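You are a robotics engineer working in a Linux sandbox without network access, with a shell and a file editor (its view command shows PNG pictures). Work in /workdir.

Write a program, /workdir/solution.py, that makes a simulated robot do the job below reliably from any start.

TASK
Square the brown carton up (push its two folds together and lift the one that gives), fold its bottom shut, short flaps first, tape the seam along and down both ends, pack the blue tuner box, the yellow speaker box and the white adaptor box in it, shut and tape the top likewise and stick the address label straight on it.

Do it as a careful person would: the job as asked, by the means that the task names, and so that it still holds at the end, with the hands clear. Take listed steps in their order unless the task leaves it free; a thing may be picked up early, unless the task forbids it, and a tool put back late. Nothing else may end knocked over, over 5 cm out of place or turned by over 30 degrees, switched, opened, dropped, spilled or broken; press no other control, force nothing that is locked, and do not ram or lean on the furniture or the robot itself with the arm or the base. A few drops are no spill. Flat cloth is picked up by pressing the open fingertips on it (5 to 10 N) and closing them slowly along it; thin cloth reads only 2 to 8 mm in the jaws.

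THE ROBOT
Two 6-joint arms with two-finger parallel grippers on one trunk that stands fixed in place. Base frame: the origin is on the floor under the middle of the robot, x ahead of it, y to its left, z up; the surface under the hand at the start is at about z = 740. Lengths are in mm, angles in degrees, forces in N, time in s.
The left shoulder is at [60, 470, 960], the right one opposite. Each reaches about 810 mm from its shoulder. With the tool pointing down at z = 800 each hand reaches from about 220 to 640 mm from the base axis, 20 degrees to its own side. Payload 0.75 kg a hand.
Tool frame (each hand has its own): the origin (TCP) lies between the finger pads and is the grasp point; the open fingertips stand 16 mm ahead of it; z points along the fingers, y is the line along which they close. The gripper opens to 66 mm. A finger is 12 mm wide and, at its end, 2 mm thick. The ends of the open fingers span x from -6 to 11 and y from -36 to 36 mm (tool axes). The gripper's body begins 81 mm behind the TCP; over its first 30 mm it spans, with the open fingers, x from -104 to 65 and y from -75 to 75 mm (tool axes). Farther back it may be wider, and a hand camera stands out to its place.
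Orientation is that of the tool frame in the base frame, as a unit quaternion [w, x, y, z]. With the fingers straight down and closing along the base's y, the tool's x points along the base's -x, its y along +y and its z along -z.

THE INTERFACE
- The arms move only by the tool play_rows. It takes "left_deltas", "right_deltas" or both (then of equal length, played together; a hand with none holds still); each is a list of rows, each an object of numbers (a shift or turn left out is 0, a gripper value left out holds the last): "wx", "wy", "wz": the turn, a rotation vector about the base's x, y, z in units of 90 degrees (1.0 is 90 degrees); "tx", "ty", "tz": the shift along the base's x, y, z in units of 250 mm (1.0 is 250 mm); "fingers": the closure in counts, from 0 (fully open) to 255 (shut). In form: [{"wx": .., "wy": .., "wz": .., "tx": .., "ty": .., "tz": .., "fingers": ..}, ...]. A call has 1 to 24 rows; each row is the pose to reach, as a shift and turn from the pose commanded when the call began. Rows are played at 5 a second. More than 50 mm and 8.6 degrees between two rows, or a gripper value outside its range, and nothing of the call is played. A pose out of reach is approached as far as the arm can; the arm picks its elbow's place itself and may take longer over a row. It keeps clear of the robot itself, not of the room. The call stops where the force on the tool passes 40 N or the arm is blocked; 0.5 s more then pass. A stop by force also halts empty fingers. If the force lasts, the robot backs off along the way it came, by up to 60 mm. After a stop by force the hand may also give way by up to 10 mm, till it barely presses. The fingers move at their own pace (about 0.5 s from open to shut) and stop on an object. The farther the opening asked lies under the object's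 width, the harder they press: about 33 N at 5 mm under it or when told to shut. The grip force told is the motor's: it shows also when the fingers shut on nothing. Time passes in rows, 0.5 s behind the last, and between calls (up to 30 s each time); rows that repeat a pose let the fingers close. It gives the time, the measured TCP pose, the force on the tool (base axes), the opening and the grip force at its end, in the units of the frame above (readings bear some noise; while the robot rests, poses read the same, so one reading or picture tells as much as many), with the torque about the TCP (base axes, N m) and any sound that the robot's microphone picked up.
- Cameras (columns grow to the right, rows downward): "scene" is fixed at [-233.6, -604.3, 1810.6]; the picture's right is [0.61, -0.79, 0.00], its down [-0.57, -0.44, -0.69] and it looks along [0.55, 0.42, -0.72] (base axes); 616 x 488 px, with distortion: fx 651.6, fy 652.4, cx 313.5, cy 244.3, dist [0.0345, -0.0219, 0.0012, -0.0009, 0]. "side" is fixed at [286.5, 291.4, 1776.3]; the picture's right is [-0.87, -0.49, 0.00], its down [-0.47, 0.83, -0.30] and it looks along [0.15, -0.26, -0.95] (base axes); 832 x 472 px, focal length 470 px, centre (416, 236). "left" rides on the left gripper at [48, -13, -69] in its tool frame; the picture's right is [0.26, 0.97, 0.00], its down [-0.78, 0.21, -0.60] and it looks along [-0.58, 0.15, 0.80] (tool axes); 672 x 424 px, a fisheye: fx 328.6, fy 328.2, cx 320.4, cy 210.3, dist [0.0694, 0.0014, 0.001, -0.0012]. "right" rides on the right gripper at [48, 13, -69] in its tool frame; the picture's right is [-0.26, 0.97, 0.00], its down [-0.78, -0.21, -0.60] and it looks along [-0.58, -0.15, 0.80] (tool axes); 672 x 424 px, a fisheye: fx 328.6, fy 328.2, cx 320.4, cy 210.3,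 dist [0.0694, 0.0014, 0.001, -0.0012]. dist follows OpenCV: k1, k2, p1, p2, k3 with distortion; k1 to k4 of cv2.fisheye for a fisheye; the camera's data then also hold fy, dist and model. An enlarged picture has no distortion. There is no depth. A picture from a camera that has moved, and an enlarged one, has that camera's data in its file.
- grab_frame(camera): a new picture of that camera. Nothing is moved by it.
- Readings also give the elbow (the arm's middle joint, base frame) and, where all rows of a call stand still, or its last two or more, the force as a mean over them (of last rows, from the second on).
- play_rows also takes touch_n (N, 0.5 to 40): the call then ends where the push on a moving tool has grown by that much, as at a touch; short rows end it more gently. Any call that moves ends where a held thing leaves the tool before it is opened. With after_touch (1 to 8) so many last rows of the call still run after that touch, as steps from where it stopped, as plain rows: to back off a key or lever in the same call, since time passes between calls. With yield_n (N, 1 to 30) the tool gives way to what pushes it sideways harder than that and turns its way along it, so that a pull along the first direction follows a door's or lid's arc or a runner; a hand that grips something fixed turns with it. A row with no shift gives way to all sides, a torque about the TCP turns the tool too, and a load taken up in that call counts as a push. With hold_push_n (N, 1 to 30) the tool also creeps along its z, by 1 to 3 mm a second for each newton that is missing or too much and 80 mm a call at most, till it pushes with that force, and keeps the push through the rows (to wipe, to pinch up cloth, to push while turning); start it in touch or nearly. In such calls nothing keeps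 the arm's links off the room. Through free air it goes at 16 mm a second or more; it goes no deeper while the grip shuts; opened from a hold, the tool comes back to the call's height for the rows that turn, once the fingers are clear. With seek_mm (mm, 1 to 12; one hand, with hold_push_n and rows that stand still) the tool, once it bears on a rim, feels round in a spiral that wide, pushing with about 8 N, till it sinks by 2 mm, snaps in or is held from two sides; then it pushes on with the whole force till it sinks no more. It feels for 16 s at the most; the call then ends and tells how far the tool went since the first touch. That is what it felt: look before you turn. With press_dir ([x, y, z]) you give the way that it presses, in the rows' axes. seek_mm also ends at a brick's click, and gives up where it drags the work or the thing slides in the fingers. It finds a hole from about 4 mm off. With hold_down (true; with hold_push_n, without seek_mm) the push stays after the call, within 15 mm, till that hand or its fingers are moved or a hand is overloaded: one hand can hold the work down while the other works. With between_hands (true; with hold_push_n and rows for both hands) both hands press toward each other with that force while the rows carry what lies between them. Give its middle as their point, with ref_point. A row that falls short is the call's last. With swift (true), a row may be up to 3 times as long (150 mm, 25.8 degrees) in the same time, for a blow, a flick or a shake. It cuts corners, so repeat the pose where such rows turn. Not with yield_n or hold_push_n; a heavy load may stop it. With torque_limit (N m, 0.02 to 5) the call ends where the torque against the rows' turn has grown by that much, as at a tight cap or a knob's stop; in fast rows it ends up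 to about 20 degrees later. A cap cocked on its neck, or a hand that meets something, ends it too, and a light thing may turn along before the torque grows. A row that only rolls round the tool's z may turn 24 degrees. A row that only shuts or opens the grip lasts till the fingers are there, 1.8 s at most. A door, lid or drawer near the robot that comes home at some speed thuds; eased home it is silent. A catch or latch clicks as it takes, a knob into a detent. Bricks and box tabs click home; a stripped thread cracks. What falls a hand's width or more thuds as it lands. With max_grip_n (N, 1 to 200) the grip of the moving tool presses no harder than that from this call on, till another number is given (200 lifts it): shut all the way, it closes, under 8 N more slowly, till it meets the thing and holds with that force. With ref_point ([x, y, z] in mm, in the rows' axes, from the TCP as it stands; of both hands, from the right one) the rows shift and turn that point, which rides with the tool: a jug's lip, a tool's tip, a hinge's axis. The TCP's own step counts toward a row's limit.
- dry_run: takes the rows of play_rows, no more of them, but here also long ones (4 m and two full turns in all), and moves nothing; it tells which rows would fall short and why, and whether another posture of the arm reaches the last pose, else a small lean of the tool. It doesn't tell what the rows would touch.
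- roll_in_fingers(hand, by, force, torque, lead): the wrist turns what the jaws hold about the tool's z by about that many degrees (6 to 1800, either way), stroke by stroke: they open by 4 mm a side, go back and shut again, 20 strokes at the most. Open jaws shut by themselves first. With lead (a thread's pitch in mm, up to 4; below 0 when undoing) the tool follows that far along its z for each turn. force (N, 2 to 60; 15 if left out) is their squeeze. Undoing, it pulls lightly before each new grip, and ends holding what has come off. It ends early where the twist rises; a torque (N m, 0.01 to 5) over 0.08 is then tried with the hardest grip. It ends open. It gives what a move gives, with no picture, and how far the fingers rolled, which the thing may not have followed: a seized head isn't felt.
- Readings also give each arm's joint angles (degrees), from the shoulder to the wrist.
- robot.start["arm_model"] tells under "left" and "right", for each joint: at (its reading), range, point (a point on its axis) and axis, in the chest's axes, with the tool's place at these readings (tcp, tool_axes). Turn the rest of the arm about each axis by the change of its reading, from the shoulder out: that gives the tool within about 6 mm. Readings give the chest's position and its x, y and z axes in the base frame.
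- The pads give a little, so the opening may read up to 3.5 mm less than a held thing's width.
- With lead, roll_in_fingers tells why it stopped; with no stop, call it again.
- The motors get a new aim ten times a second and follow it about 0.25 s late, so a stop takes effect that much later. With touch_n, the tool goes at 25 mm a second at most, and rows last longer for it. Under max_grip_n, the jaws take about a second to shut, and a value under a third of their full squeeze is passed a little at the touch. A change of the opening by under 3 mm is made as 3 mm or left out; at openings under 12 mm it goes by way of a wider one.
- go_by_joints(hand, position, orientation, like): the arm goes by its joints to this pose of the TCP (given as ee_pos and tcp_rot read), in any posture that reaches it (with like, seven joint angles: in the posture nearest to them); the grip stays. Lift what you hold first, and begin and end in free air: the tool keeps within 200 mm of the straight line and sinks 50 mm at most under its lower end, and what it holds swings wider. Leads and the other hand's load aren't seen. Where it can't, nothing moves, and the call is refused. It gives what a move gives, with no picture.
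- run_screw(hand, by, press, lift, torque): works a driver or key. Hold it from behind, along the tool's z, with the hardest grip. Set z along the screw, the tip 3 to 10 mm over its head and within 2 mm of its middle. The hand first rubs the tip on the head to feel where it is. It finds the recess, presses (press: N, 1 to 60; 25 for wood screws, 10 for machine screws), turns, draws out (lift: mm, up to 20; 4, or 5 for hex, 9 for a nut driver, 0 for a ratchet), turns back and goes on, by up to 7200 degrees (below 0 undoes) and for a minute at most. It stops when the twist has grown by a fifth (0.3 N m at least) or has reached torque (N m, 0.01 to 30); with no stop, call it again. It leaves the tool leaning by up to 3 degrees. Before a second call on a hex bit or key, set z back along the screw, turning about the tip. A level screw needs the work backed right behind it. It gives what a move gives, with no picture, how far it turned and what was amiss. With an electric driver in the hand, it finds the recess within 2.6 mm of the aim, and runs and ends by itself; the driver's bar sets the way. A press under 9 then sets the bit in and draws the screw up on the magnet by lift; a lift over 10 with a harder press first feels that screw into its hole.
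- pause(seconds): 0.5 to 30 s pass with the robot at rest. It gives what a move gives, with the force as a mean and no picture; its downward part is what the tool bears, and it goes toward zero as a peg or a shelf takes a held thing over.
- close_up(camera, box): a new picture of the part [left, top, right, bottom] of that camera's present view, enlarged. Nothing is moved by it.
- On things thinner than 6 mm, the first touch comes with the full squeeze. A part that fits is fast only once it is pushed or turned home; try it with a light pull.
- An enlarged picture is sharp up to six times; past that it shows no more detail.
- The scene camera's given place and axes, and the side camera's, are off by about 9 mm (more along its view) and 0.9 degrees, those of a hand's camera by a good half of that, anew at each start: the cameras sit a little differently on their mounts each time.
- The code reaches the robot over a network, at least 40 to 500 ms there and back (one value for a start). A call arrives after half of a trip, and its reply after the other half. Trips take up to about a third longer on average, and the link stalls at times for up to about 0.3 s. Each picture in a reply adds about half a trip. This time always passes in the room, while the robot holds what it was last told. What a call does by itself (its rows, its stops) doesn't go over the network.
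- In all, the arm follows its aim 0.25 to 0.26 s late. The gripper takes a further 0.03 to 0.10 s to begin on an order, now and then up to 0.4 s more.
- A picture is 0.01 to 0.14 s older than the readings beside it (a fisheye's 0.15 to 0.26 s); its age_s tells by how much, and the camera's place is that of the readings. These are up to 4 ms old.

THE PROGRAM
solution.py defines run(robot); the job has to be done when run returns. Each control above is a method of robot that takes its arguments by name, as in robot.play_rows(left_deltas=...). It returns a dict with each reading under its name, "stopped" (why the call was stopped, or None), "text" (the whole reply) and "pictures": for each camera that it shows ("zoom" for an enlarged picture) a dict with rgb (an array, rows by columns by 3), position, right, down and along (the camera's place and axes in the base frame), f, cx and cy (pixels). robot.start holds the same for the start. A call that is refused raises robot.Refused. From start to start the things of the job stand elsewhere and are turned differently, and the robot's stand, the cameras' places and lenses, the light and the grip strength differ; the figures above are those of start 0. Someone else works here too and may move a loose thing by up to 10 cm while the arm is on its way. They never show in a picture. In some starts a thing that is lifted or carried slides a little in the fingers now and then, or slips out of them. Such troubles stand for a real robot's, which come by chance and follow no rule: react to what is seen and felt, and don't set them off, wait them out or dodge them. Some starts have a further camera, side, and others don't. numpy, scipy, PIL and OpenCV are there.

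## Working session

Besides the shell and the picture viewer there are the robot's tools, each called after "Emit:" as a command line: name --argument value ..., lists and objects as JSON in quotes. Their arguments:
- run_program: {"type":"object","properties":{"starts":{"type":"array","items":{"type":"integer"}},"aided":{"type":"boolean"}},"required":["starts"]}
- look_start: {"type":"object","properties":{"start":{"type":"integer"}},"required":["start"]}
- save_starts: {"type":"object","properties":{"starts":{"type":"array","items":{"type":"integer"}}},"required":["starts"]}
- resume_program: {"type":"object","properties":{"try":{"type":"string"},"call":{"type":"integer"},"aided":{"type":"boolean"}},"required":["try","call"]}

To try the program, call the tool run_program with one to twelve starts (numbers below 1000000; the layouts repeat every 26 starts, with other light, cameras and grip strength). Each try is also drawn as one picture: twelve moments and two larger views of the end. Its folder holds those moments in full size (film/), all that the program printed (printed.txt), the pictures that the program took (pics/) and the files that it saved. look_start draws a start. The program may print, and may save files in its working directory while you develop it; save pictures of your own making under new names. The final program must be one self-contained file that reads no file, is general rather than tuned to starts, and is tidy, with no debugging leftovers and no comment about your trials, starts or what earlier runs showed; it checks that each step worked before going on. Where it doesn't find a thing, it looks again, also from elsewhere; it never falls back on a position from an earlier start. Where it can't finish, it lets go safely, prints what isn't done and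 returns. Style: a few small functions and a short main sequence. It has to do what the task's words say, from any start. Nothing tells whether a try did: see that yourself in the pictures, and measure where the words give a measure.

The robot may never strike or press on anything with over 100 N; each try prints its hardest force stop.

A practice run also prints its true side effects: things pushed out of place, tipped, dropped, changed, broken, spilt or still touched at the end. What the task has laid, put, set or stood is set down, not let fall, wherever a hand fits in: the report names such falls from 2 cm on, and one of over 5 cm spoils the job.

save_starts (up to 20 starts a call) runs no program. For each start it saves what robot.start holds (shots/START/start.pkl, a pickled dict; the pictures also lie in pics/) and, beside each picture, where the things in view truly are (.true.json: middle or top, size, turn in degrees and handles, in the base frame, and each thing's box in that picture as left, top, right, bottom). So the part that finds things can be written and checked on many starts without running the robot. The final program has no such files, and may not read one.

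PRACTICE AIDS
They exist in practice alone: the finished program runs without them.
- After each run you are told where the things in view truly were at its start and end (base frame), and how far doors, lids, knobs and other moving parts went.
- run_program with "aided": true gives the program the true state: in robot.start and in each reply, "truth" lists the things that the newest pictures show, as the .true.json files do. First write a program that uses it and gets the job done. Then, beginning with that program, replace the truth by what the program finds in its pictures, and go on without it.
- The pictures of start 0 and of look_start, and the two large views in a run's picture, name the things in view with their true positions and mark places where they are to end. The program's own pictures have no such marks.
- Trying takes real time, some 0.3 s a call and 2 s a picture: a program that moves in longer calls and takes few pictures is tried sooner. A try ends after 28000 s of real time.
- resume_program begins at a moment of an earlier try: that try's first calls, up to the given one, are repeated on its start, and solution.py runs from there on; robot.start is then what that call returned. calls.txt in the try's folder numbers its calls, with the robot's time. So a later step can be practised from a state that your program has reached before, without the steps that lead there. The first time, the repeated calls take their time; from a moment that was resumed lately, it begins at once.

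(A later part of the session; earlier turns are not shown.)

Emit:
run_program --starts '[44,38,35,34,39,40,42,46,47,48]' --aided true

```text
start 44: the program ran to its end; ended at 1375 s after 576 calls; force stops 0; side effects: none; picture: runs/078_start44/film.png
truly, at the start (base frame, mm): brown carton middle [428.0, 117.0, 747.0], turned -66.0 degrees; blue tuner box middle [550.0, 379.0, 768.0], turned -92.0 degrees; brown carton inside top [387.0, 98.0, 833.0], turned -66.0 degrees; yellow speaker box middle [456.0, 389.0, 766.0], turned -96.0 degrees; white adaptor box middle [356.0, 399.0, 772.0], turned -99.0 degrees; address label middle [516.0, -260.0, 823.0], turned -93.0 degrees; order board middle [446.0, 390.0, 744.0], turned -96.0 degrees; brown carton back bottom flap middle [410.0, -77.0, 755.0], turned to -0.8 degrees (shut 90.0, open 0.0); brown carton front bottom flap middle [342.0, 79.0, 746.0], turned to 0.0 degrees (shut 90.0, open 0.0); brown carton left bottom flap middle [332.0, 113.0, 753.0], turned to 0.0 degrees (shut 90.0, open 0.0); brown carton right bottom flap middle [428.0, -107.0, 748.0], turned to 1.1 degrees (shut 90.0, open 0.0); brown carton left top flap middle [496.0, 185.0, 755.0], turned to -0.3 degrees (shut 90.0, open 0.0); brown carton back wall middle [496.0, -39.0, 755.0], turned to 178.0 degrees (shut 90.0, open 0.0); brown carton left wall middle [414.0, 149.0, 754.0], turned to 2.0 degrees (shut 90.0, open 0.0); brown carton right wall middle [511.0, -71.0, 748.0], turned to 2.0 degrees (shut 90.0, open 0.0); brown carton front top flap middle [514.0, 154.0, 748.0], turned to 0.7 degrees (shut 90.0, open 0.0)
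truly, at the end (base frame, mm): brown carton middle [447.0, 44.0, 792.0], turned -33.0 degrees; blue tuner box middle [354.0, -4.0, 767.0], turned -123.0 degrees; brown carton inside top [400.0, -29.0, 748.0], turned -33.0 degrees; yellow speaker box middle [346.0, 3.0, 805.0], turned -125.0 degrees; white adaptor box middle [409.0, -37.0, 767.0], turned -121.0 degrees; address label middle [378.0, -65.0, 845.0], turned 58.0 degrees; brown carton left top flap middle [337.0, 13.0, 839.0], turned to 89.9 degrees (shut 90.0, open 0.0); brown carton front top flap middle [424.0, 7.0, 843.0], turned to 90.2 degrees (shut 90.0, open 0.0); brown carton back top flap middle [382.0, -69.0, 843.0], turned to 90.2 degrees (shut 90.0, open 0.0); brown carton left wall middle [300.0, 35.0, 792.0], turned to 87.8 degrees (shut 90.0, open 0.0); brown carton back wall middle [358.0, -106.0, 792.0], turned to 92.2 degrees (shut 90.0, open 0.0); brown carton right top flap middle [468.0, -75.0, 839.0], turned to 89.9 degrees (shut 90.0, open 0.0); brown carton left bottom flap middle [337.0, 13.0, 745.0], turned to 89.7 degrees (shut 90.0, open 0.0); red tape gun middle [434.0, -380.0, 777.0], turned -4.0 degrees; packing board middle [444.0, -311.0, 744.0], turned -93.0 degrees
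truly, parts that move: brown carton back bottom flap turns from 90 (shut) to 0 (open) degrees: -0.8 at the start, -10.6 to 90.4 on the way, 90 at the end; brown carton front bottom flap turns from 90 (shut) to 0 (open) degrees: 0 at the start, -2.6 to 90.4 on the way, 90 at the end; brown carton left bottom flap turns from 90 (shut) to 0 (open) degrees: 0 at the start, -0.1 to 164 on the way, 89.7 at the end; brown carton right bottom flap turns from 90 (shut) to 0 (open) degrees: 1.1 at the start, 1 to 164.7 on the way, 90.6 at the end; brown carton left top flap turns from 90 (shut) to 0 (open) degrees: -0.3 at the start, -5.4 to 99.1 on the way, 89.9 at the end; brown carton back wall turns from 90 (shut) to 0 (open) degrees: 178 at the start, 45 to 178 on the way, 92.2 at the end; brown carton left wall turns from 90 (shut) to 0 (open) degrees: 2 at the start, 2 to 135 on the way, 87.8 at the end; brown carton right wall turns from 90 (shut) to 0 (open) degrees: 2 at the start, 2 to 135 on the way, 87.8 at the end

start 38: the program ran to its end; ended at 1441 s after 559 calls; force stops 0; side effects: none; picture: runs/078_start38/film.png
truly, at the start (base frame, mm): brown carton middle [427.0, 61.0, 742.0], turned -91.0 degrees; blue tuner box middle [596.0, 368.0, 768.0], turned -76.0 degrees; brown carton inside top [382.0, 62.0, 829.0], turned -91.0 degrees; yellow speaker box middle [503.0, 351.0, 766.0], turned -79.0 degrees; white adaptor box middle [405.0, 334.0, 772.0], turned -83.0 degrees; address label middle [555.0, -300.0, 823.0], turned -89.0 degrees; brown carton left bottom flap middle [338.0, 97.0, 749.0], turned to 0.1 degrees (shut 90.0, open 0.0); brown carton left wall middle [427.0, 96.0, 749.0], turned to 2.0 degrees (shut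 90.0, open 0.0); order board middle [493.0, 350.0, 744.0], turned -80.0 degrees; brown carton back bottom flap middle [331.0, -108.0, 753.0], turned to 0.0 degrees (shut 90.0, open 0.0); brown carton front bottom flap middle [333.0, 62.0, 742.0], turned to 0.1 degrees (shut 90.0, open 0.0); brown carton left top flap middle [517.0, 95.0, 749.0], turned to 0.1 degrees (shut 90.0, open 0.0); brown carton back wall middle [425.0, -109.0, 753.0], turned to 178.0 degrees (shut 90.0, open 0.0); brown carton front top flap middle [521.0, 60.0, 742.0], turned to -0.0 degrees (shut 90.0, open 0.0); brown carton back top flap middle [518.0, -110.0, 753.0], turned to 0.0 degrees (shut 90.0, open 0.0)
truly, at the end (base frame, mm): brown carton middle [446.0, 36.0, 792.0], turned -35.0 degrees; blue tuner box middle [353.0, -7.0, 767.0], turned 58.0 degrees; brown carton inside top [396.0, -36.0, 748.0], turned -35.0 degrees; yellow speaker box middle [343.0, 1.0, 805.0], turned 54.0 degrees; white adaptor box middle [406.0, -44.0, 767.0], turned 58.0 degrees; address label middle [373.0, -73.0, 845.0], turned 56.0 degrees; brown carton left top flap middle [335.0, 8.0, 839.0], turned to 89.9 degrees (shut 90.0, open 0.0); brown carton front top flap middle [421.0, 0.0, 843.0], turned to 90.2 degrees (shut 90.0, open 0.0); brown carton back top flap middle [377.0, -75.0, 843.0], turned to 90.2 degrees (shut 90.0, open 0.0); brown carton left wall middle [299.0, 31.0, 792.0], turned to 87.8 degrees (shut 90.0, open 0.0); brown carton back wall middle [352.0, -111.0, 792.0], turned to 92.2 degrees (shut 90.0, open 0.0); brown carton right top flap middle [463.0, -84.0, 839.0], turned to 89.9 degrees (shut 90.0, open 0.0); brown carton left bottom flap middle [335.0, 8.0, 745.0],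 turned to 89.7 degrees (shut 90.0, open 0.0)
truly, parts that move: brown carton left bottom flap turns from 90 (shut) to 0 (open) degrees: 0.1 at the start, 0 to 165.1 on the way, 89.7 at the end; brown carton left wall turns from 90 (shut) to 0 (open) degrees: 2 at the start, 2 to 135 on the way, 87.8 at the end; brown carton back bottom flap turns from 90 (shut) to 0 (open) degrees: 0 at the start, -10.4 to 90.5 on the way, 90 at the end; brown carton front bottom flap turns from 90 (shut) to 0 (open) degrees: 0.1 at the start, -2.6 to 90.5 on the way, 90 at the end; brown carton left top flap turns from 90 (shut) to 0 (open) degrees: 0.1 at the start, -1.3 to 101.2 on the way, 89.9 at the end; brown carton back wall turns from 90 (shut) to 0 (open) degrees: 178 at the start, 45 to 178 on the way, 92.2 at the end; brown carton front top flap turns from 90 (shut) to 0 (open) degrees: -0 at the start, -2.5 to 90.3 on the way, 90.2 at the end; brown carton back top flap turns from 90 (shut) to 0 (open) degrees: 0 at the start, -1.2 to 90.3 on the way, 90.2 at the end

start 35: the program ran to its end; ended at 965 s after 465 calls; force stops 0; side effects: none; picture: runs/078_start35/film.png
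truly, at the start (base frame, mm): brown carton middle [487.0, 82.0, 743.0], turned -104.0 degrees; blue tuner box middle [646.0, 380.0, 768.0], turned -87.0 degrees; brown carton inside top [444.0, 93.0, 830.0], turned -104.0 degrees; yellow speaker box middle [551.0, 381.0, 766.0], turned -90.0 degrees; white adaptor box middle [451.0, 382.0, 772.0], turned -94.0 degrees; address label middle [596.0, -250.0, 823.0], turned -97.0 degrees; brown carton back bottom flap middle [356.0, -61.0, 755.0], turned to 0.0 degrees (shut 90.0, open 0.0); brown carton right bottom flap middle [351.0, -96.0, 748.0], turned to -0.0 degrees (shut 90.0, open 0.0); brown carton back wall middle [447.0, -83.0, 755.0], turned to 178.0 degrees (shut 90.0, open 0.0); brown carton right wall middle [439.0, -118.0, 748.0], turned to 2.0 degrees (shut 90.0, open 0.0); brown carton front bottom flap middle [396.0, 104.0, 743.0], turned to -0.1 degrees (shut 90.0, open 0.0); order board middle [541.0, 381.0, 744.0], turned -91.0 degrees; brown carton left bottom flap middle [408.0, 137.0, 750.0], turned to 0.1 degrees (shut 90.0, open 0.0); brown carton back top flap middle [538.0, -105.0, 755.0], turned to 0.0 degrees (shut 90.0, open 0.0); brown carton right top flap middle [526.0, -139.0, 748.0], turned to 0.3 degrees (shut 90.0, open 0.0); brown carton left wall middle [495.0, 116.0, 750.0], turned to 2.0 degrees (shut 90.0, open 0.0)
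truly, at the end (base frame, mm): brown carton middle [340.0, -59.0, 876.0], turned -29.0 degrees; blue tuner box middle [646.0, 380.0, 768.0], turned -87.0 degrees; brown carton inside top [383.0, 17.0, 921.0], turned -29.0 degrees; yellow speaker box middle [551.0, 381.0, 766.0], turned -90.0 degrees; white adaptor box middle [452.0, 383.0, 772.0], turned -94.0 degrees; address label middle [597.0, -250.0, 823.0], turned -97.0 degrees; brown carton front bottom flap middle [357.0, -28.0, 953.0], turned to 53.5 degrees (shut 90.0, open 0.0); brown carton back bottom flap middle [414.0, 59.0, 953.0], turned to 53.5 degrees (shut 90.0, open 0.0); brown carton left bottom flap middle [316.0, 52.0, 920.0], turned to 93.8 degrees (shut 90.0, open 0.0); brown carton left wall middle [279.0, 75.0, 876.0], turned to 87.7 degrees (shut 90.0, open 0.0); brown carton right bottom flap middle [455.0, -21.0, 921.0], turned to 93.3 degrees (shut 90.0, open 0.0); brown carton back wall middle [430.0, 90.0, 876.0], turned to 92.3 degrees (shut 90.0, open 0.0); brown carton right wall middle [492.0, -44.0, 876.0], turned to 87.7 degrees (shut 90.0, open 0.0); brown carton left top flap middle [278.0, 75.0, 787.0], turned to -0.8 degrees (shut 90.0, open 0.0); brown carton front top flap middle [341.0, -59.0, 783.0], turned to 0.4 degrees (shut 90.0, open 0.0); brown carton back top flap middle [430.0, 89.0, 783.0], turned to 1.4 degrees (shut 90.0, open 0.0)
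truly, parts that move: brown carton back bottom flap turns from 90 (shut) to 0 (open) degrees: 0 at the start, -10.9 to 90.4 on the way, 53.5 at the end; brown carton right bottom flap turns from 90 (shut) to 0 (open) degrees: -0 at the start, -0 to 163.7 on the way, 93.3 at the end; brown carton back wall turns from 90 (shut) to 0 (open) degrees: 178 at the start, 45 to 178 on the way, 92.3 at the end; brown carton right wall turns from 90 (shut) to 0 (open) degrees: 2 at the start, 2 to 135 on the way, 87.7 at the end; brown carton front bottom flap turns from 90 (shut) to 0 (open) degrees: -0.1 at the start, -2.6 to 90.4 on the way, 53.5 at the end; brown carton left bottom flap turns from 90 (shut) to 0 (open) degrees: 0.1 at the start, -0.1 to 163.8 on the way, 93.8 at the end; brown carton back top flap turns from 90 (shut) to 0 (open) degrees: 0 at the start, -0.9 to 2.1 on the way, 1.4 at the end; brown carton right top flap turns from 90 (shut) to 0 (open) degrees: 0.3 at the start, 0.3 to 1.2 on the way, 1.1 at the end
run_tape again: stopped in row 1 (right hand): the held thing left the tool; the commanded pose is now the measured one
run_tape again: the tape gun is not to be found
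tape again: the tape gun is not to be found
run_tape again: the tape gun is not to be found
run_tape again: the tape gun is not to be found
tape again: the tape gun is not to be found
run_tape again: the tape gun is not to be found
run_tape again: the tape gun is not to be found
tape again: the tape gun is not to be found
run_tape again: the tape gun is not to be found
run_tape again: the tape gun is not to be found
failed in tape Trouble('the tape gun is not to be found')

start 34: the program ran to its end; ended at 1313 s after 602 calls; force stops 0; side effects: none; picture: runs/078_start34/film.png
truly, at the start (base frame, mm): brown carton middle [419.0, 97.0, 743.0], turned -96.0 degrees; blue tuner box middle [414.0, 551.0, 768.0], turned 14.0 degrees; brown carton inside top [375.0, 103.0, 830.0], turned -96.0 degrees; yellow speaker box middle [431.0, 458.0, 766.0], turned 11.0 degrees; white adaptor box middle [450.0, 359.0, 772.0], turned 7.0 degrees; address label middle [558.0, -256.0, 823.0], turned -98.0 degrees; brown carton back bottom flap middle [308.0, -62.0, 754.0], turned to 0.0 degrees (shut 90.0, open 0.0); brown carton back wall middle [402.0, -72.0, 754.0], turned to 178.0 degrees (shut 90.0, open 0.0); brown carton right bottom flap middle [309.0, -98.0, 748.0], turned to -0.0 degrees (shut 90.0, open 0.0); brown carton right wall middle [398.0, -107.0, 748.0], turned to 2.0 degrees (shut 90.0, open 0.0); brown carton front bottom flap middle [325.0, 107.0, 743.0], turned to -0.1 degrees (shut 90.0, open 0.0); brown carton left bottom flap middle [333.0, 141.0, 749.0], turned to 0.1 degrees (shut 90.0, open 0.0); brown carton left wall middle [422.0, 132.0, 749.0], turned to 2.0 degrees (shut 90.0, open 0.0); brown carton back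 top flap middle [495.0, -81.0, 754.0], turned to 0.0 degrees (shut 90.0, open 0.0); order board middle [433.0, 448.0, 744.0], turned 10.0 degrees; brown carton right top flap middle [488.0, -116.0, 748.0], turned to 0.0 degrees (shut 90.0, open 0.0)
truly, at the end (base frame, mm): brown carton middle [449.0, 59.0, 792.0], turned -34.0 degrees; blue tuner box middle [358.0, 16.0, 767.0], turned 58.0 degrees; yellow speaker box middle [349.0, 20.0, 805.0], turned 53.0 degrees; white adaptor box middle [409.0, -21.0, 769.0], turned 57.0 degrees; address label middle [377.0, -47.0, 845.0], turned 56.0 degrees; brown carton left top flap middle [339.0, 30.0, 839.0], turned to 89.9 degrees (shut 90.0, open 0.0); brown carton front top flap middle [425.0, 23.0, 843.0], turned to 90.2 degrees (shut 90.0, open 0.0); brown carton back top flap middle [382.0, -53.0, 843.0], turned to 90.2 degrees (shut 90.0, open 0.0); brown carton left wall middle [302.0, 53.0, 792.0], turned to 87.8 degrees (shut 90.0, open 0.0); brown carton back wall middle [358.0, -89.0, 792.0], turned to 92.2 degrees (shut 90.0, open 0.0); brown carton right top flap middle [468.0, -60.0, 839.0], turned to 89.9 degrees (shut 90.0, open 0.0); brown carton left bottom flap middle [339.0, 30.0, 745.0], turned to 89.7 degrees (shut 90.0, open 0.0)
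truly, parts that move: brown carton back bottom flap turns from 90 (shut) to 0 (open) degrees: 0 at the start, -9.8 to 90.4 on the way, 90 at the end; brown carton back wall turns from 90 (shut) to 0 (open) degrees: 178 at the start, 45 to 178 on the way, 92.2 at the end; brown carton right bottom flap turns from 90 (shut) to 0 (open) degrees: -0 at the start, -0 to 166.1 on the way, 89.7 at the end; brown carton right wall turns from 90 (shut) to 0 (open) degrees: 2 at the start, 2 to 135 on the way, 87.8 at the end; brown carton front bottom flap turns from 90 (shut) to 0 (open) degrees: -0.1 at the start, -2.7 to 90.4 on the way, 90 at the end; brown carton left bottom flap turns from 90 (shut) to 0 (open) degrees: 0.1 at the start, 0.1 to 163.3 on the way, 89.7 at the end; brown carton left wall turns from 90 (shut) to 0 (open) degrees: 2 at the start, 2 to 135 on the way, 87.8 at the end; brown carton back top flap turns from 90 (shut) to 0 (open) degrees: 0 at the start, -1.8 to 90.3 on the way, 90.2 at the end

start 39: the program ran to its end; ended at 1325 s after 587 calls; force stops 0; side effects: none; picture: runs/078_start39/film.png
truly, at the start (base frame, mm): brown carton middle [501.0, 9.0, 742.0], turned -90.0 degrees; blue tuner box middle [349.0, 337.0, 768.0], turned 93.0 degrees; brown carton inside top [457.0, 9.0, 829.0], turned -90.0 degrees; yellow speaker box middle [444.0, 337.0, 766.0], turned 90.0 degrees; white adaptor box middle [544.0, 336.0, 772.0], turned 87.0 degrees; address label middle [536.0, -357.0, 823.0], turned -93.0 degrees; order board middle [454.0, 337.0, 744.0], turned 90.0 degrees; brown carton back bottom flap middle [406.0, -161.0, 753.0], turned to 0.0 degrees (shut 90.0, open 0.0); brown carton front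 bottom flap middle [407.0, 9.0, 742.0], turned to -0.1 degrees (shut 90.0, open 0.0); brown carton left bottom flap middle [412.0, 44.0, 749.0], turned to 0.1 degrees (shut 90.0, open 0.0); brown carton right bottom flap middle [410.0, -196.0, 747.0], turned to 0.1 degrees (shut 90.0, open 0.0); brown carton back wall middle [500.0, -161.0, 753.0], turned to 178.0 degrees (shut 90.0, open 0.0); brown carton left wall middle [502.0, 44.0, 749.0], turned to 2.0 degrees (shut 90.0, open 0.0); brown carton right wall middle [500.0, -197.0, 746.0], turned to 2.0 degrees (shut 90.0, open 0.0); yellow cloth middle [670.0, 534.0, 760.0], its own corners [[577.0, 603.0, 741.0], [612.0, 502.0, 741.0], [733.0, 439.0, 741.0], [663.0, 620.0, 758.0]], 22% lying open; brown carton left top flap middle [591.0, 43.0, 749.0], turned to 0.1 degrees (shut 90.0, open 0.0)
truly, at the end (base frame, mm): brown carton middle [451.0, 43.0, 792.0], turned -34.0 degrees; blue tuner box middle [356.0, 2.0, 767.0], turned -128.0 degrees; brown carton inside top [402.0, -29.0, 748.0], turned -34.0 degrees; yellow speaker box middle [347.0, 6.0, 805.0], turned 51.0 degrees; white adaptor box middle [410.0, -39.0, 767.0], turned 58.0 degrees; address label middle [372.0, -64.0, 845.0], turned 56.0 degrees; brown carton left top flap middle [340.0, 15.0, 839.0], turned to 89.9 degrees (shut 90.0, open 0.0); brown carton front top flap middle [426.0, 7.0, 843.0], turned to 90.2 degrees (shut 90.0, open 0.0); brown carton back top flap middle [383.0, -69.0, 843.0], turned to 90.2 degrees (shut 90.0, open 0.0); brown carton left wall middle [304.0, 37.0, 792.0], turned to 87.8 degrees (shut 90.0, open 0.0); brown carton back wall middle [359.0, -104.0, 792.0], turned to 92.2 degrees (shut 90.0, open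 0.0); brown carton right top flap middle [469.0, -76.0, 837.0], turned to 92.2 degrees (shut 90.0, open 0.0); brown carton left bottom flap middle [340.0, 15.0, 745.0], turned to 89.7 degrees (shut 90.0, open 0.0)
truly, parts that move: brown carton back bottom flap turns from 90 (shut) to 0 (open) degrees: 0 at the start, -10.6 to 90.4 on the way, 90 at the end; brown carton front bottom flap turns from 90 (shut) to 0 (open) degrees: -0.1 at the start, -2.7 to 90.4 on the way, 90 at the end; brown carton left bottom flap turns from 90 (shut) to 0 (open) degrees: 0.1 at the start, 0.1 to 166 on the way, 89.7 at the end; brown carton right bottom flap turns from 90 (shut) to 0 (open) degrees: 0.1 at the start, 0.1 to 167.1 on the way, 93.4 at the end; brown carton back wall turns from 90 (shut) to 0 (open) degrees: 178 at the start, 45 to 178 on the way, 92.2 at the end; brown carton left wall turns from 90 (shut) to 0 (open) degrees: 2 at the start, 2 to 135 on the way, 87.8 at the end; brown carton right wall turns from 90 (shut) to 0 (open) degrees: 2 at the start, 2 to 135 on the way, 87.8 at the end; brown carton left top flap turns from 90 (shut) to 0 (open) degrees: 0.1 at the start, -1.2 to 101.1 on the way, 89.9 at the end
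pack_box again: the white adaptor box has been moved

start 40: the program ran to its end; ended at 1419 s after 561 calls; force stops 0; side effects: none; picture: runs/078_start40/film.png
truly, at the start (base frame, mm): brown carton middle [467.0, 86.0, 742.0], turned -104.0 degrees; blue tuner box middle [583.0, 354.0, 768.0], turned -85.0 degrees; brown carton inside top [423.0, 97.0, 829.0], turned -104.0 degrees; yellow speaker box middle [488.0, 352.0, 766.0], turned -88.0 degrees; white adaptor box middle [388.0, 350.0, 772.0], turned -92.0 degrees; address label middle [537.0, -315.0, 823.0], turned -90.0 degrees; brown carton back bottom flap middle [335.0, -56.0, 752.0], turned to 0.1 degrees (shut 90.0, open 0.0); brown carton back wall middle [426.0, -79.0, 752.0], turned to 178.0 degrees (shut 90.0, open 0.0); brown carton front bottom flap middle [376.0, 109.0, 742.0], turned to -0.0 degrees (shut 90.0, open 0.0); brown carton left bottom flap middle [388.0, 142.0, 749.0], turned to 0.1 degrees (shut 90.0, open 0.0); brown carton back top flap middle [517.0, -101.0, 752.0], turned to 0.1 degrees (shut 90.0, open 0.0); brown carton left wall middle [475.0, 120.0, 749.0], turned to 2.0 degrees (shut 90.0, open 0.0); order board middle [478.0, 352.0, 744.0], turned -89.0 degrees; brown carton front top flap middle [558.0, 63.0, 742.0], turned to -0.0 degrees (shut 90.0, open 0.0); brown carton left top flap middle [563.0, 98.0, 749.0], turned to 0.1 degrees (shut 90.0, open 0.0); label feeder middle [563.0, -315.0, 785.0], turned -90.0 degrees
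truly, at the end (base frame, mm): brown carton middle [452.0, 43.0, 792.0], turned -33.0 degrees; blue tuner box middle [361.0, 1.0, 767.0], turned 54.0 degrees; yellow speaker box middle [354.0, 7.0, 805.0], turned 54.0 degrees; white adaptor box middle [413.0, -35.0, 767.0], turned -121.0 degrees; address label middle [374.0, -65.0, 845.0], turned 58.0 degrees; brown carton left top flap middle [342.0, 14.0, 839.0], turned to 89.9 degrees (shut 90.0, open 0.0); brown carton front top flap middle [428.0, 7.0, 843.0], turned to 90.2 degrees (shut 90.0, open 0.0); brown carton back top flap middle [386.0, -69.0, 843.0], turned to 90.2 degrees (shut 90.0, open 0.0); brown carton left wall middle [305.0, 36.0, 792.0], turned to 87.8 degrees (shut 90.0, open 0.0); brown carton back wall middle [362.0, -105.0, 792.0], turned to 92.2 degrees (shut 90.0, open 0.0); brown carton right top flap middle [472.0, -75.0, 839.0], turned to 89.9 degrees (shut 90.0, open 0.0); brown carton left bottom flap middle [342.0, 14.0, 745.0], turned to 89.7 degrees (shut 90.0, open 0.0)
truly, parts that move: brown carton back bottom flap turns from 90 (shut) to 0 (open) degrees: 0.1 at the start, -9.3 to 90.3 on the way, 90 at the end; brown carton back wall turns from 90 (shut) to 0 (open) degrees: 178 at the start, 45 to 178 on the way, 92.2 at the end; brown carton front bottom flap turns from 90 (shut) to 0 (open) degrees: -0 at the start, -2.8 to 90.3 on the way, 90 at the end; brown carton left bottom flap turns from 90 (shut) to 0 (open) degrees: 0.1 at the start, 0.1 to 162.6 on the way, 89.7 at the end; brown carton back top flap turns from 90 (shut) to 0 (open) degrees: 0.1 at the start, -0.6 to 90.3 on the way, 90.2 at the end; brown carton left wall turns from 90 (shut) to 0 (open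) degrees: 2 at the start, 2 to 135 on the way, 87.8 at the end; brown carton front top flap turns from 90 (shut) to 0 (open) degrees: -0 at the start, -1.3 to 90.3 on the way, 90.2 at the end; brown carton left top flap turns from 90 (shut) to 0 (open) degrees: 0.1 at the start, -1.1 to 100.8 on the way, 89.9 at the end

start 42: the program ran to its end; ended at 1462 s after 581 calls; force stops 0; side effects: none; picture: runs/078_start42/film.png
truly, at the start (base frame, mm): brown carton middle [463.0, -40.0, 743.0], turned -78.0 degrees; blue tuner box middle [580.0, 267.0, 768.0], turned -86.0 degrees; brown carton inside top [420.0, -49.0, 830.0], turned -78.0 degrees; yellow speaker box middle [485.0, 267.0, 766.0], turned -89.0 degrees; white adaptor box middle [385.0, 266.0, 772.0], turned -93.0 degrees; address label middle [569.0, -408.0, 823.0], turned -95.0 degrees; brown carton front bottom flap middle [371.0, -59.0, 743.0], turned to -0.0 degrees (shut 90.0, open 0.0); brown carton left bottom flap middle [368.0, -24.0, 750.0], turned to 0.0 degrees (shut 90.0, open 0.0); brown carton back bottom flap middle [406.0, -226.0, 754.0], turned to 0.0 degrees (shut 90.0, open 0.0); brown carton left wall middle [456.0, -6.0, 749.0], turned to 2.0 degrees (shut 90.0, open 0.0); brown carton back wall middle [498.0, -207.0, 753.0], turned to 178.0 degrees (shut 90.0, open 0.0); brown carton left top flap middle [544.0, 12.0, 749.0], turned to 0.1 degrees (shut 90.0, open 0.0); brown carton front top flap middle [555.0, -21.0, 742.0], turned to 0.2 degrees (shut 90.0, open 0.0); brown carton back top flap middle [589.0, -187.0, 753.0], turned to 0.0 degrees (shut 90.0, open 0.0); order board middle [475.0, 267.0, 744.0], turned -90.0 degrees
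truly, at the end (base frame, mm): brown carton middle [453.0, 37.0, 792.0], turned -33.0 degrees; blue tuner box middle [361.0, -6.0, 767.0], turned 58.0 degrees; yellow speaker box middle [349.0, -1.0, 805.0], turned -124.0 degrees; white adaptor box middle [413.0, -43.0, 767.0], turned -121.0 degrees; address label middle [375.0, -78.0, 845.0], turned 58.0 degrees; brown carton left top flap middle [343.0, 8.0, 839.0], turned to 89.9 degrees (shut 90.0, open 0.0); brown carton front top flap middle [429.0, 1.0, 843.0], turned to 90.2 degrees (shut 90.0, open 0.0); brown carton back top flap middle [386.0, -75.0, 843.0], turned to 90.2 degrees (shut 90.0, open 0.0); brown carton left wall middle [306.0, 30.0, 792.0], turned to 87.8 degrees (shut 90.0, open 0.0); brown carton right top flap middle [473.0, -81.0, 839.0], turned to 89.9 degrees (shut 90.0, open 0.0); brown carton back wall middle [363.0, -111.0, 792.0], turned to 92.2 degrees (shut 90.0, open 0.0); brown carton left bottom flap middle [343.0, 8.0, 745.0], turned to 89.7 degrees (shut 90.0, open 0.0); brown carton front bottom flap middle [429.0, 1.0, 742.0], turned to 90.0 degrees (shut 90.0, open 0.0)
truly, parts that move: brown carton front bottom flap turns from 90 (shut) to 0 (open) degrees: -0 at the start, -2.7 to 90.4 on the way, 90 at the end; brown carton left bottom flap turns from 90 (shut) to 0 (open) degrees: 0 at the start, 0 to 164 on the way, 89.7 at the end; brown carton back bottom flap turns from 90 (shut) to 0 (open) degrees: 0 at the start, -10.3 to 90.4 on the way, 90 at the end; brown carton left wall turns from 90 (shut) to 0 (open) degrees: 2 at the start, 2 to 135 on the way, 87.8 at the end; brown carton back wall turns from 90 (shut) to 0 (open) degrees: 178 at the start, 45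 to 178 on the way, 92.2 at the end; brown carton left top flap turns from 90 (shut) to 0 (open) degrees: 0.1 at the start, -1.1 to 101.4 on the way, 89.9 at the end; brown carton front top flap turns from 90 (shut) to 0 (open) degrees: 0.2 at the start, -2.2 to 90.3 on the way, 90.2 at the end; brown carton back top flap turns from 90 (shut) to 0 (open) degrees: 0 at the start, -2.2 to 90.3 on the way, 90.2 at the end
pack_box again: the yellow speaker box has been moved

start 46: the program ran to its end; ended at 1449 s after 577 calls; force stops 0; side effects: none; picture: runs/078_start46/film.png
truly, at the start (base frame, mm): brown carton middle [447.0, 140.0, 742.0], turned -82.0 degrees; blue tuner box middle [435.0, 359.0, 768.0], turned -176.0 degrees; brown carton inside top [403.0, 134.0, 829.0], turned -82.0 degrees; yellow speaker box middle [434.0, 454.0, 766.0], turned -179.0 degrees; white adaptor box middle [433.0, 554.0, 772.0], turned 177.0 degrees; address label middle [537.0, -265.0, 823.0], turned -90.0 degrees; brown carton back bottom flap middle [379.0, -42.0, 752.0], turned to 0.1 degrees (shut 90.0, open 0.0); brown carton back wall middle [472.0, -28.0, 752.0], turned to 178.0 degrees (shut 90.0, open 0.0); brown carton front bottom flap middle [354.0, 127.0, 742.0], turned to -0.0 degrees (shut 90.0, open 0.0); brown carton left bottom flap middle [353.0, 162.0, 749.0], turned to 0.1 degrees (shut 90.0, open 0.0); brown carton back top flap middle [565.0, -14.0, 752.0], turned to 0.1 degrees (shut 90.0, open 0.0); brown carton left wall middle [442.0, 175.0, 749.0], turned to 2.0 degrees (shut 90.0, open 0.0); order board middle [434.0, 464.0, 744.0], turned -180.0 degrees; brown carton front top flap middle [540.0, 154.0, 742.0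], turned to -0.0 degrees (shut 90.0, open 0.0); brown carton left top flap middle [531.0, 188.0, 749.0], turned to 0.1 degrees (shut 90.0, open 0.0); label feeder middle [563.0, -265.0, 785.0], turned -90.0 degrees
truly, at the end (base frame, mm): brown carton middle [446.0, 44.0, 792.0], turned -33.0 degrees; blue tuner box middle [352.0, 0.0, 767.0], turned -124.0 degrees; brown carton inside top [399.0, -29.0, 748.0], turned -33.0 degrees; yellow speaker box middle [343.0, 8.0, 805.0], turned -124.0 degrees; white adaptor box middle [409.0, -35.0, 767.0], turned -120.0 degrees; address label middle [374.0, -69.0, 845.0], turned 58.0 degrees; brown carton left top flap middle [336.0, 13.0, 839.0], turned to 89.9 degrees (shut 90.0, open 0.0); brown carton front top flap middle [422.0, 8.0, 843.0], turned to 90.2 degrees (shut 90.0, open 0.0); brown carton left wall middle [299.0, 35.0, 792.0], turned to 87.8 degrees (shut 90.0, open 0.0); brown carton back top flap middle [381.0, -69.0, 843.0], turned to 90.2 degrees (shut 90.0, open 0.0); brown carton back wall middle [357.0, -106.0, 792.0], turned to 92.2 degrees (shut 90.0, open 0.0); brown carton right top flap middle [467.0, -75.0, 839.0], turned to 89.9 degrees (shut 90.0, open 0.0); brown carton left bottom flap middle [336.0, 13.0, 745.0], turned to 89.7 degrees (shut 90.0, open 0.0)
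truly, parts that move: brown carton back bottom flap turns from 90 (shut) to 0 (open) degrees: 0.1 at the start, -10.7 to 90.4 on the way, 90 at the end; brown carton back wall turns from 90 (shut) to 0 (open) degrees: 178 at the start, 45 to 178 on the way, 92.2 at the end; brown carton front bottom flap turns from 90 (shut) to 0 (open) degrees: -0 at the start, -2.6 to 90.5 on the way, 90 at the end; brown carton left bottom flap turns from 90 (shut) to 0 (open) degrees: 0.1 at the start, 0.1 to 162.4 on the way, 89.7 at the end; brown carton back top flap turns from 90 (shut) to 0 (open) degrees: 0.1 at the start, -2 to 90.3 on the way, 90.2 at the end; brown carton left wall turns from 90 (shut) to 0 (open) degrees: 2 at the start, 2 to 135 on the way, 87.8 at the end; brown carton front top flap turns from 90 (shut) to 0 (open) degrees: -0 at the start, -0.6 to 90.3 on the way, 90.2 at the end; brown carton left top flap turns from 90 (shut) to 0 (open) degrees: 0.1 at the start, -1.5 to 99.8 on the way, 89.9 at the end

start 47: the program ran to its end; ended at 1301 s after 577 calls; force stops 0; side effects: none; picture: runs/078_start47/film.png
truly, at the start (base frame, mm): brown carton middle [485.0, 22.0, 742.0], turned -83.0 degrees; blue tuner box middle [448.0, 450.0, 768.0], turned 11.0 degrees; brown carton inside top [441.0, 17.0, 829.0], turned -83.0 degrees; yellow speaker box middle [460.0, 356.0, 766.0], turned 7.0 degrees; white adaptor box middle [472.0, 257.0, 772.0], turned 4.0 degrees; address label middle [583.0, -357.0, 823.0], turned -92.0 degrees; brown carton back bottom flap middle [411.0, -157.0, 753.0], turned to -0.6 degrees (shut 90.0, open 0.0); brown carton front bottom flap middle [391.0, 11.0, 742.0], turned to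 -0.0 degrees (shut 90.0, open 0.0); brown carton left bottom flap middle [391.0, 47.0, 749.0], turned to 0.0 degrees (shut 90.0, open 0.0); brown carton back wall middle [504.0, -147.0, 752.0], turned to 178.0 degrees (shut 90.0, open 0.0); brown carton left wall middle [481.0, 57.0, 749.0], turned to 2.0 degrees (shut 90.0, open 0.0); order board middle [461.0, 346.0, 744.0], turned 7.0 degrees; brown carton back top flap middle [597.0, -136.0, 752.0], turned to 0.0 degrees (shut 90.0, open 0.0); brown carton front top flap middle [578.0, 33.0, 742.0], turned to 0.1 degrees (shut 90.0, open 0.0); brown carton left top flap middle [570.0, 67.0, 749.0], turned to 0.1 degrees (shut 90.0, open 0.0); label feeder middle [609.0, -358.0, 785.0], turned -92.0 degrees
truly, at the end (base frame, mm): brown carton middle [453.0, 52.0, 792.0], turned -33.0 degrees; blue tuner box middle [358.0, 8.0, 767.0], turned 54.0 degrees; brown carton inside top [406.0, -21.0, 748.0], turned -33.0 degrees; yellow speaker box middle [350.0, 12.0, 805.0], turned 53.0 degrees; white adaptor box middle [414.0, -27.0, 767.0], turned 59.0 degrees; address label middle [374.0, -57.0, 845.0], turned 59.0 degrees; brown carton left top flap middle [342.0, 21.0, 839.0], turned to 89.9 degrees (shut 90.0, open 0.0); brown carton front top flap middle [430.0, 16.0, 843.0], turned to 90.2 degrees (shut 90.0, open 0.0); brown carton back top flap middle [386.0, -60.0, 843.0], turned to 90.2 degrees (shut 90.0, open 0.0); brown carton left wall middle [305.0, 44.0, 792.0], turned to 88.7 degrees (shut 90.0, open 0.0); brown carton back wall middle [362.0, -96.0, 792.0], turned to 91.3 degrees (shut 90.0, open 0.0); brown carton right top flap middle [473.0, -65.0, 839.0], turned to 89.9 degrees (shut 90.0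, open 0.0); brown carton left bottom flap middle [342.0, 21.0, 745.0], turned to 89.7 degrees (shut 90.0, open 0.0)
truly, parts that move: brown carton back bottom flap turns from 90 (shut) to 0 (open) degrees: -0.6 at the start, -8.9 to 90.4 on the way, 90 at the end; brown carton front bottom flap turns from 90 (shut) to 0 (open) degrees: -0 at the start, -2.6 to 90.4 on the way, 90 at the end; brown carton left bottom flap turns from 90 (shut) to 0 (open) degrees: 0 at the start, 0 to 161.9 on the way, 89.7 at the end; brown carton back wall turns from 90 (shut) to 0 (open) degrees: 178 at the start, 45 to 178 on the way, 91.3 at the end; brown carton left wall turns from 90 (shut) to 0 (open) degrees: 2 at the start, 2 to 135 on the way, 88.7 at the end; brown carton back top flap turns from 90 (shut) to 0 (open) degrees: 0 at the start, -2 to 90.3 on the way, 90.2 at the end; brown carton front top flap turns from 90 (shut) to 0 (open) degrees: 0.1 at the start, -1.6 to 90.3 on the way, 90.2 at the end; brown carton left top flap turns from 90 (shut) to 0 (open) degrees: 0.1 at the start, -1.2 to 101.1 on the way, 89.9 at the end

start 48: the program ran to its end; ended at 179 s after 87 calls; force stops 4, the hardest at 40 N; side effects: none; picture: runs/078_start48/film.png
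truly, at the start (base frame, mm): brown carton middle [460.0, -17.0, 743.0], turned -105.0 degrees; blue tuner box middle [595.0, 287.0, 768.0], turned -93.0 degrees; brown carton inside top [417.0, -4.0, 830.0], turned -105.0 degrees; yellow speaker box middle [501.0, 299.0, 766.0], turned -97.0 degrees; white adaptor box middle [401.0, 311.0, 772.0], turned -100.0 degrees; address label middle [561.0, -348.0, 823.0], turned -94.0 degrees; brown carton left bottom flap middle [383.0, 41.0, 749.0], turned to 0.1 degrees (shut 90.0, open 0.0); brown carton back bottom flap middle [325.0, -155.0, 754.0], turned to 0.0 degrees (shut 90.0, open 0.0); order board middle [491.0, 300.0, 744.0], turned -97.0 degrees; brown carton front bottom flap middle [370.0, 8.0, 743.0], turned to 0.0 degrees (shut 90.0, open 0.0); brown carton right bottom flap middle [319.0, -190.0, 748.0], turned to -0.0 degrees (shut 90.0, open 0.0); brown carton left wall middle [470.0, 17.0, 750.0], turned to 2.0 degrees (shut 90.0, open 0.0); brown carton back wall middle [415.0, -180.0, 754.0], turned to 178.0 degrees (shut 90.0, open 0.0); brown carton right wall middle [406.0, -214.0, 748.0], turned to 2.0 degrees (shut 90.0, open 0.0); brown carton back top flap middle [505.0, -205.0, 755.0], turned to -0.1 degrees (shut 90.0, open 0.0); brown carton left top flap middle [556.0, -7.0, 750.0], turned to 0.0 degrees (shut 90.0, open 0.0)
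truly, at the end (base frame, mm): blue tuner box middle [595.0, 287.0, 768.0], turned -93.0 degrees; brown carton inside top [431.0, 9.0, 829.0], turned -105.0 degrees; yellow speaker box middle [501.0, 299.0, 766.0], turned -97.0 degrees; white adaptor box middle [401.0, 311.0, 772.0], turned -100.0 degrees; address label middle [561.0, -348.0, 823.0], turned -94.0 degrees; brown carton back wall middle [431.0, -167.0, 754.0], turned to 178.0 degrees (shut 90.0, open 0.0); brown carton right wall middle [422.0, -201.0, 747.0], turned to 2.0 degrees (shut 90.0, open 0.0); brown carton back bottom flap middle [340.0, -143.0, 753.0], turned to 0.0 degrees (shut 90.0, open 0.0); brown carton right bottom flap middle [335.0, -178.0, 746.0], turned to 0.1 degrees (shut 90.0, open 0.0); brown carton left bottom flap middle [397.0, 54.0, 749.0], turned to -0.3 degrees (shut 90.0, open 0.0); brown carton back top flap middle [521.0, -191.0, 755.0], turned to -0.1 degrees (shut 90.0, open 0.0); brown carton right top flap middle [508.0, -224.0, 748.0], turned to 0.4 degrees (shut 90.0, open 0.0); brown carton front bottom flap middle [384.0, 21.0, 743.0], turned to 0.5 degrees (shut 90.0, open 0.0); brown carton left wall middle [483.0, 31.0, 750.0], turned to 2.0 degrees (shut 90.0, open 0.0); label feeder middle [587.0, -350.0, 785.0], turned -94.0 degrees; packing board middle [487.0, -398.0, 744.0], turned -94.0 degrees
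truly, parts that move: brown carton left bottom flap turns from 90 (shut) to 0 (open) degrees: 0.1 at the start, -0.3 to 0.1 on the way, -0.3 at the end; brown carton back bottom flap turns from 90 (shut) to 0 (open) degrees: 0 at the start, 0 to 0 on the way, 0 at the end; brown carton front bottom flap turns from 90 (shut) to 0 (open) degrees: 0 at the start, 0 to 0.5 on the way, 0.5 at the end; brown carton right bottom flap turns from 90 (shut) to 0 (open) degrees: -0 at the start, -0 to 0.1 on the way, 0.1 at the end; brown carton left wall turns from 90 (shut) to 0 (open) degrees: 2 at the start, 2 to 2 on the way, 2 at the end; brown carton back wall turns from 90 (shut) to 0 (open) degrees: 178 at the start, 178 to 178 on the way, 178 at the end; brown carton right wall turns from 90 (shut) to 0 (open) degrees: 2 at the start, 2 to 2 on the way, 2 at the end; brown carton back top flap turns from 90 (shut) to 0 (open) degrees: -0.1 at the start, -0.2 to -0.1 on the way, -0.1 at the end
pop again: stopped in row 3 (right hand): the force on the tool passed its limit at 40 N (the readings are from after the stop); the commanded pose is now the measured one
pop again: stopped in row 3 (right hand): the force on the tool passed its limit at 40 N (the readings are from after the stop); the commanded pose is now the measured one
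pop again: stopped in row 3 (right hand): the force on the tool passed its limit at 40 N (the readings are from after the stop); the commanded pose is now the measured one
failed in pop Trouble('stopped in row 3 (right hand): the force on the tool passed its limit at 40 N (the readings
```

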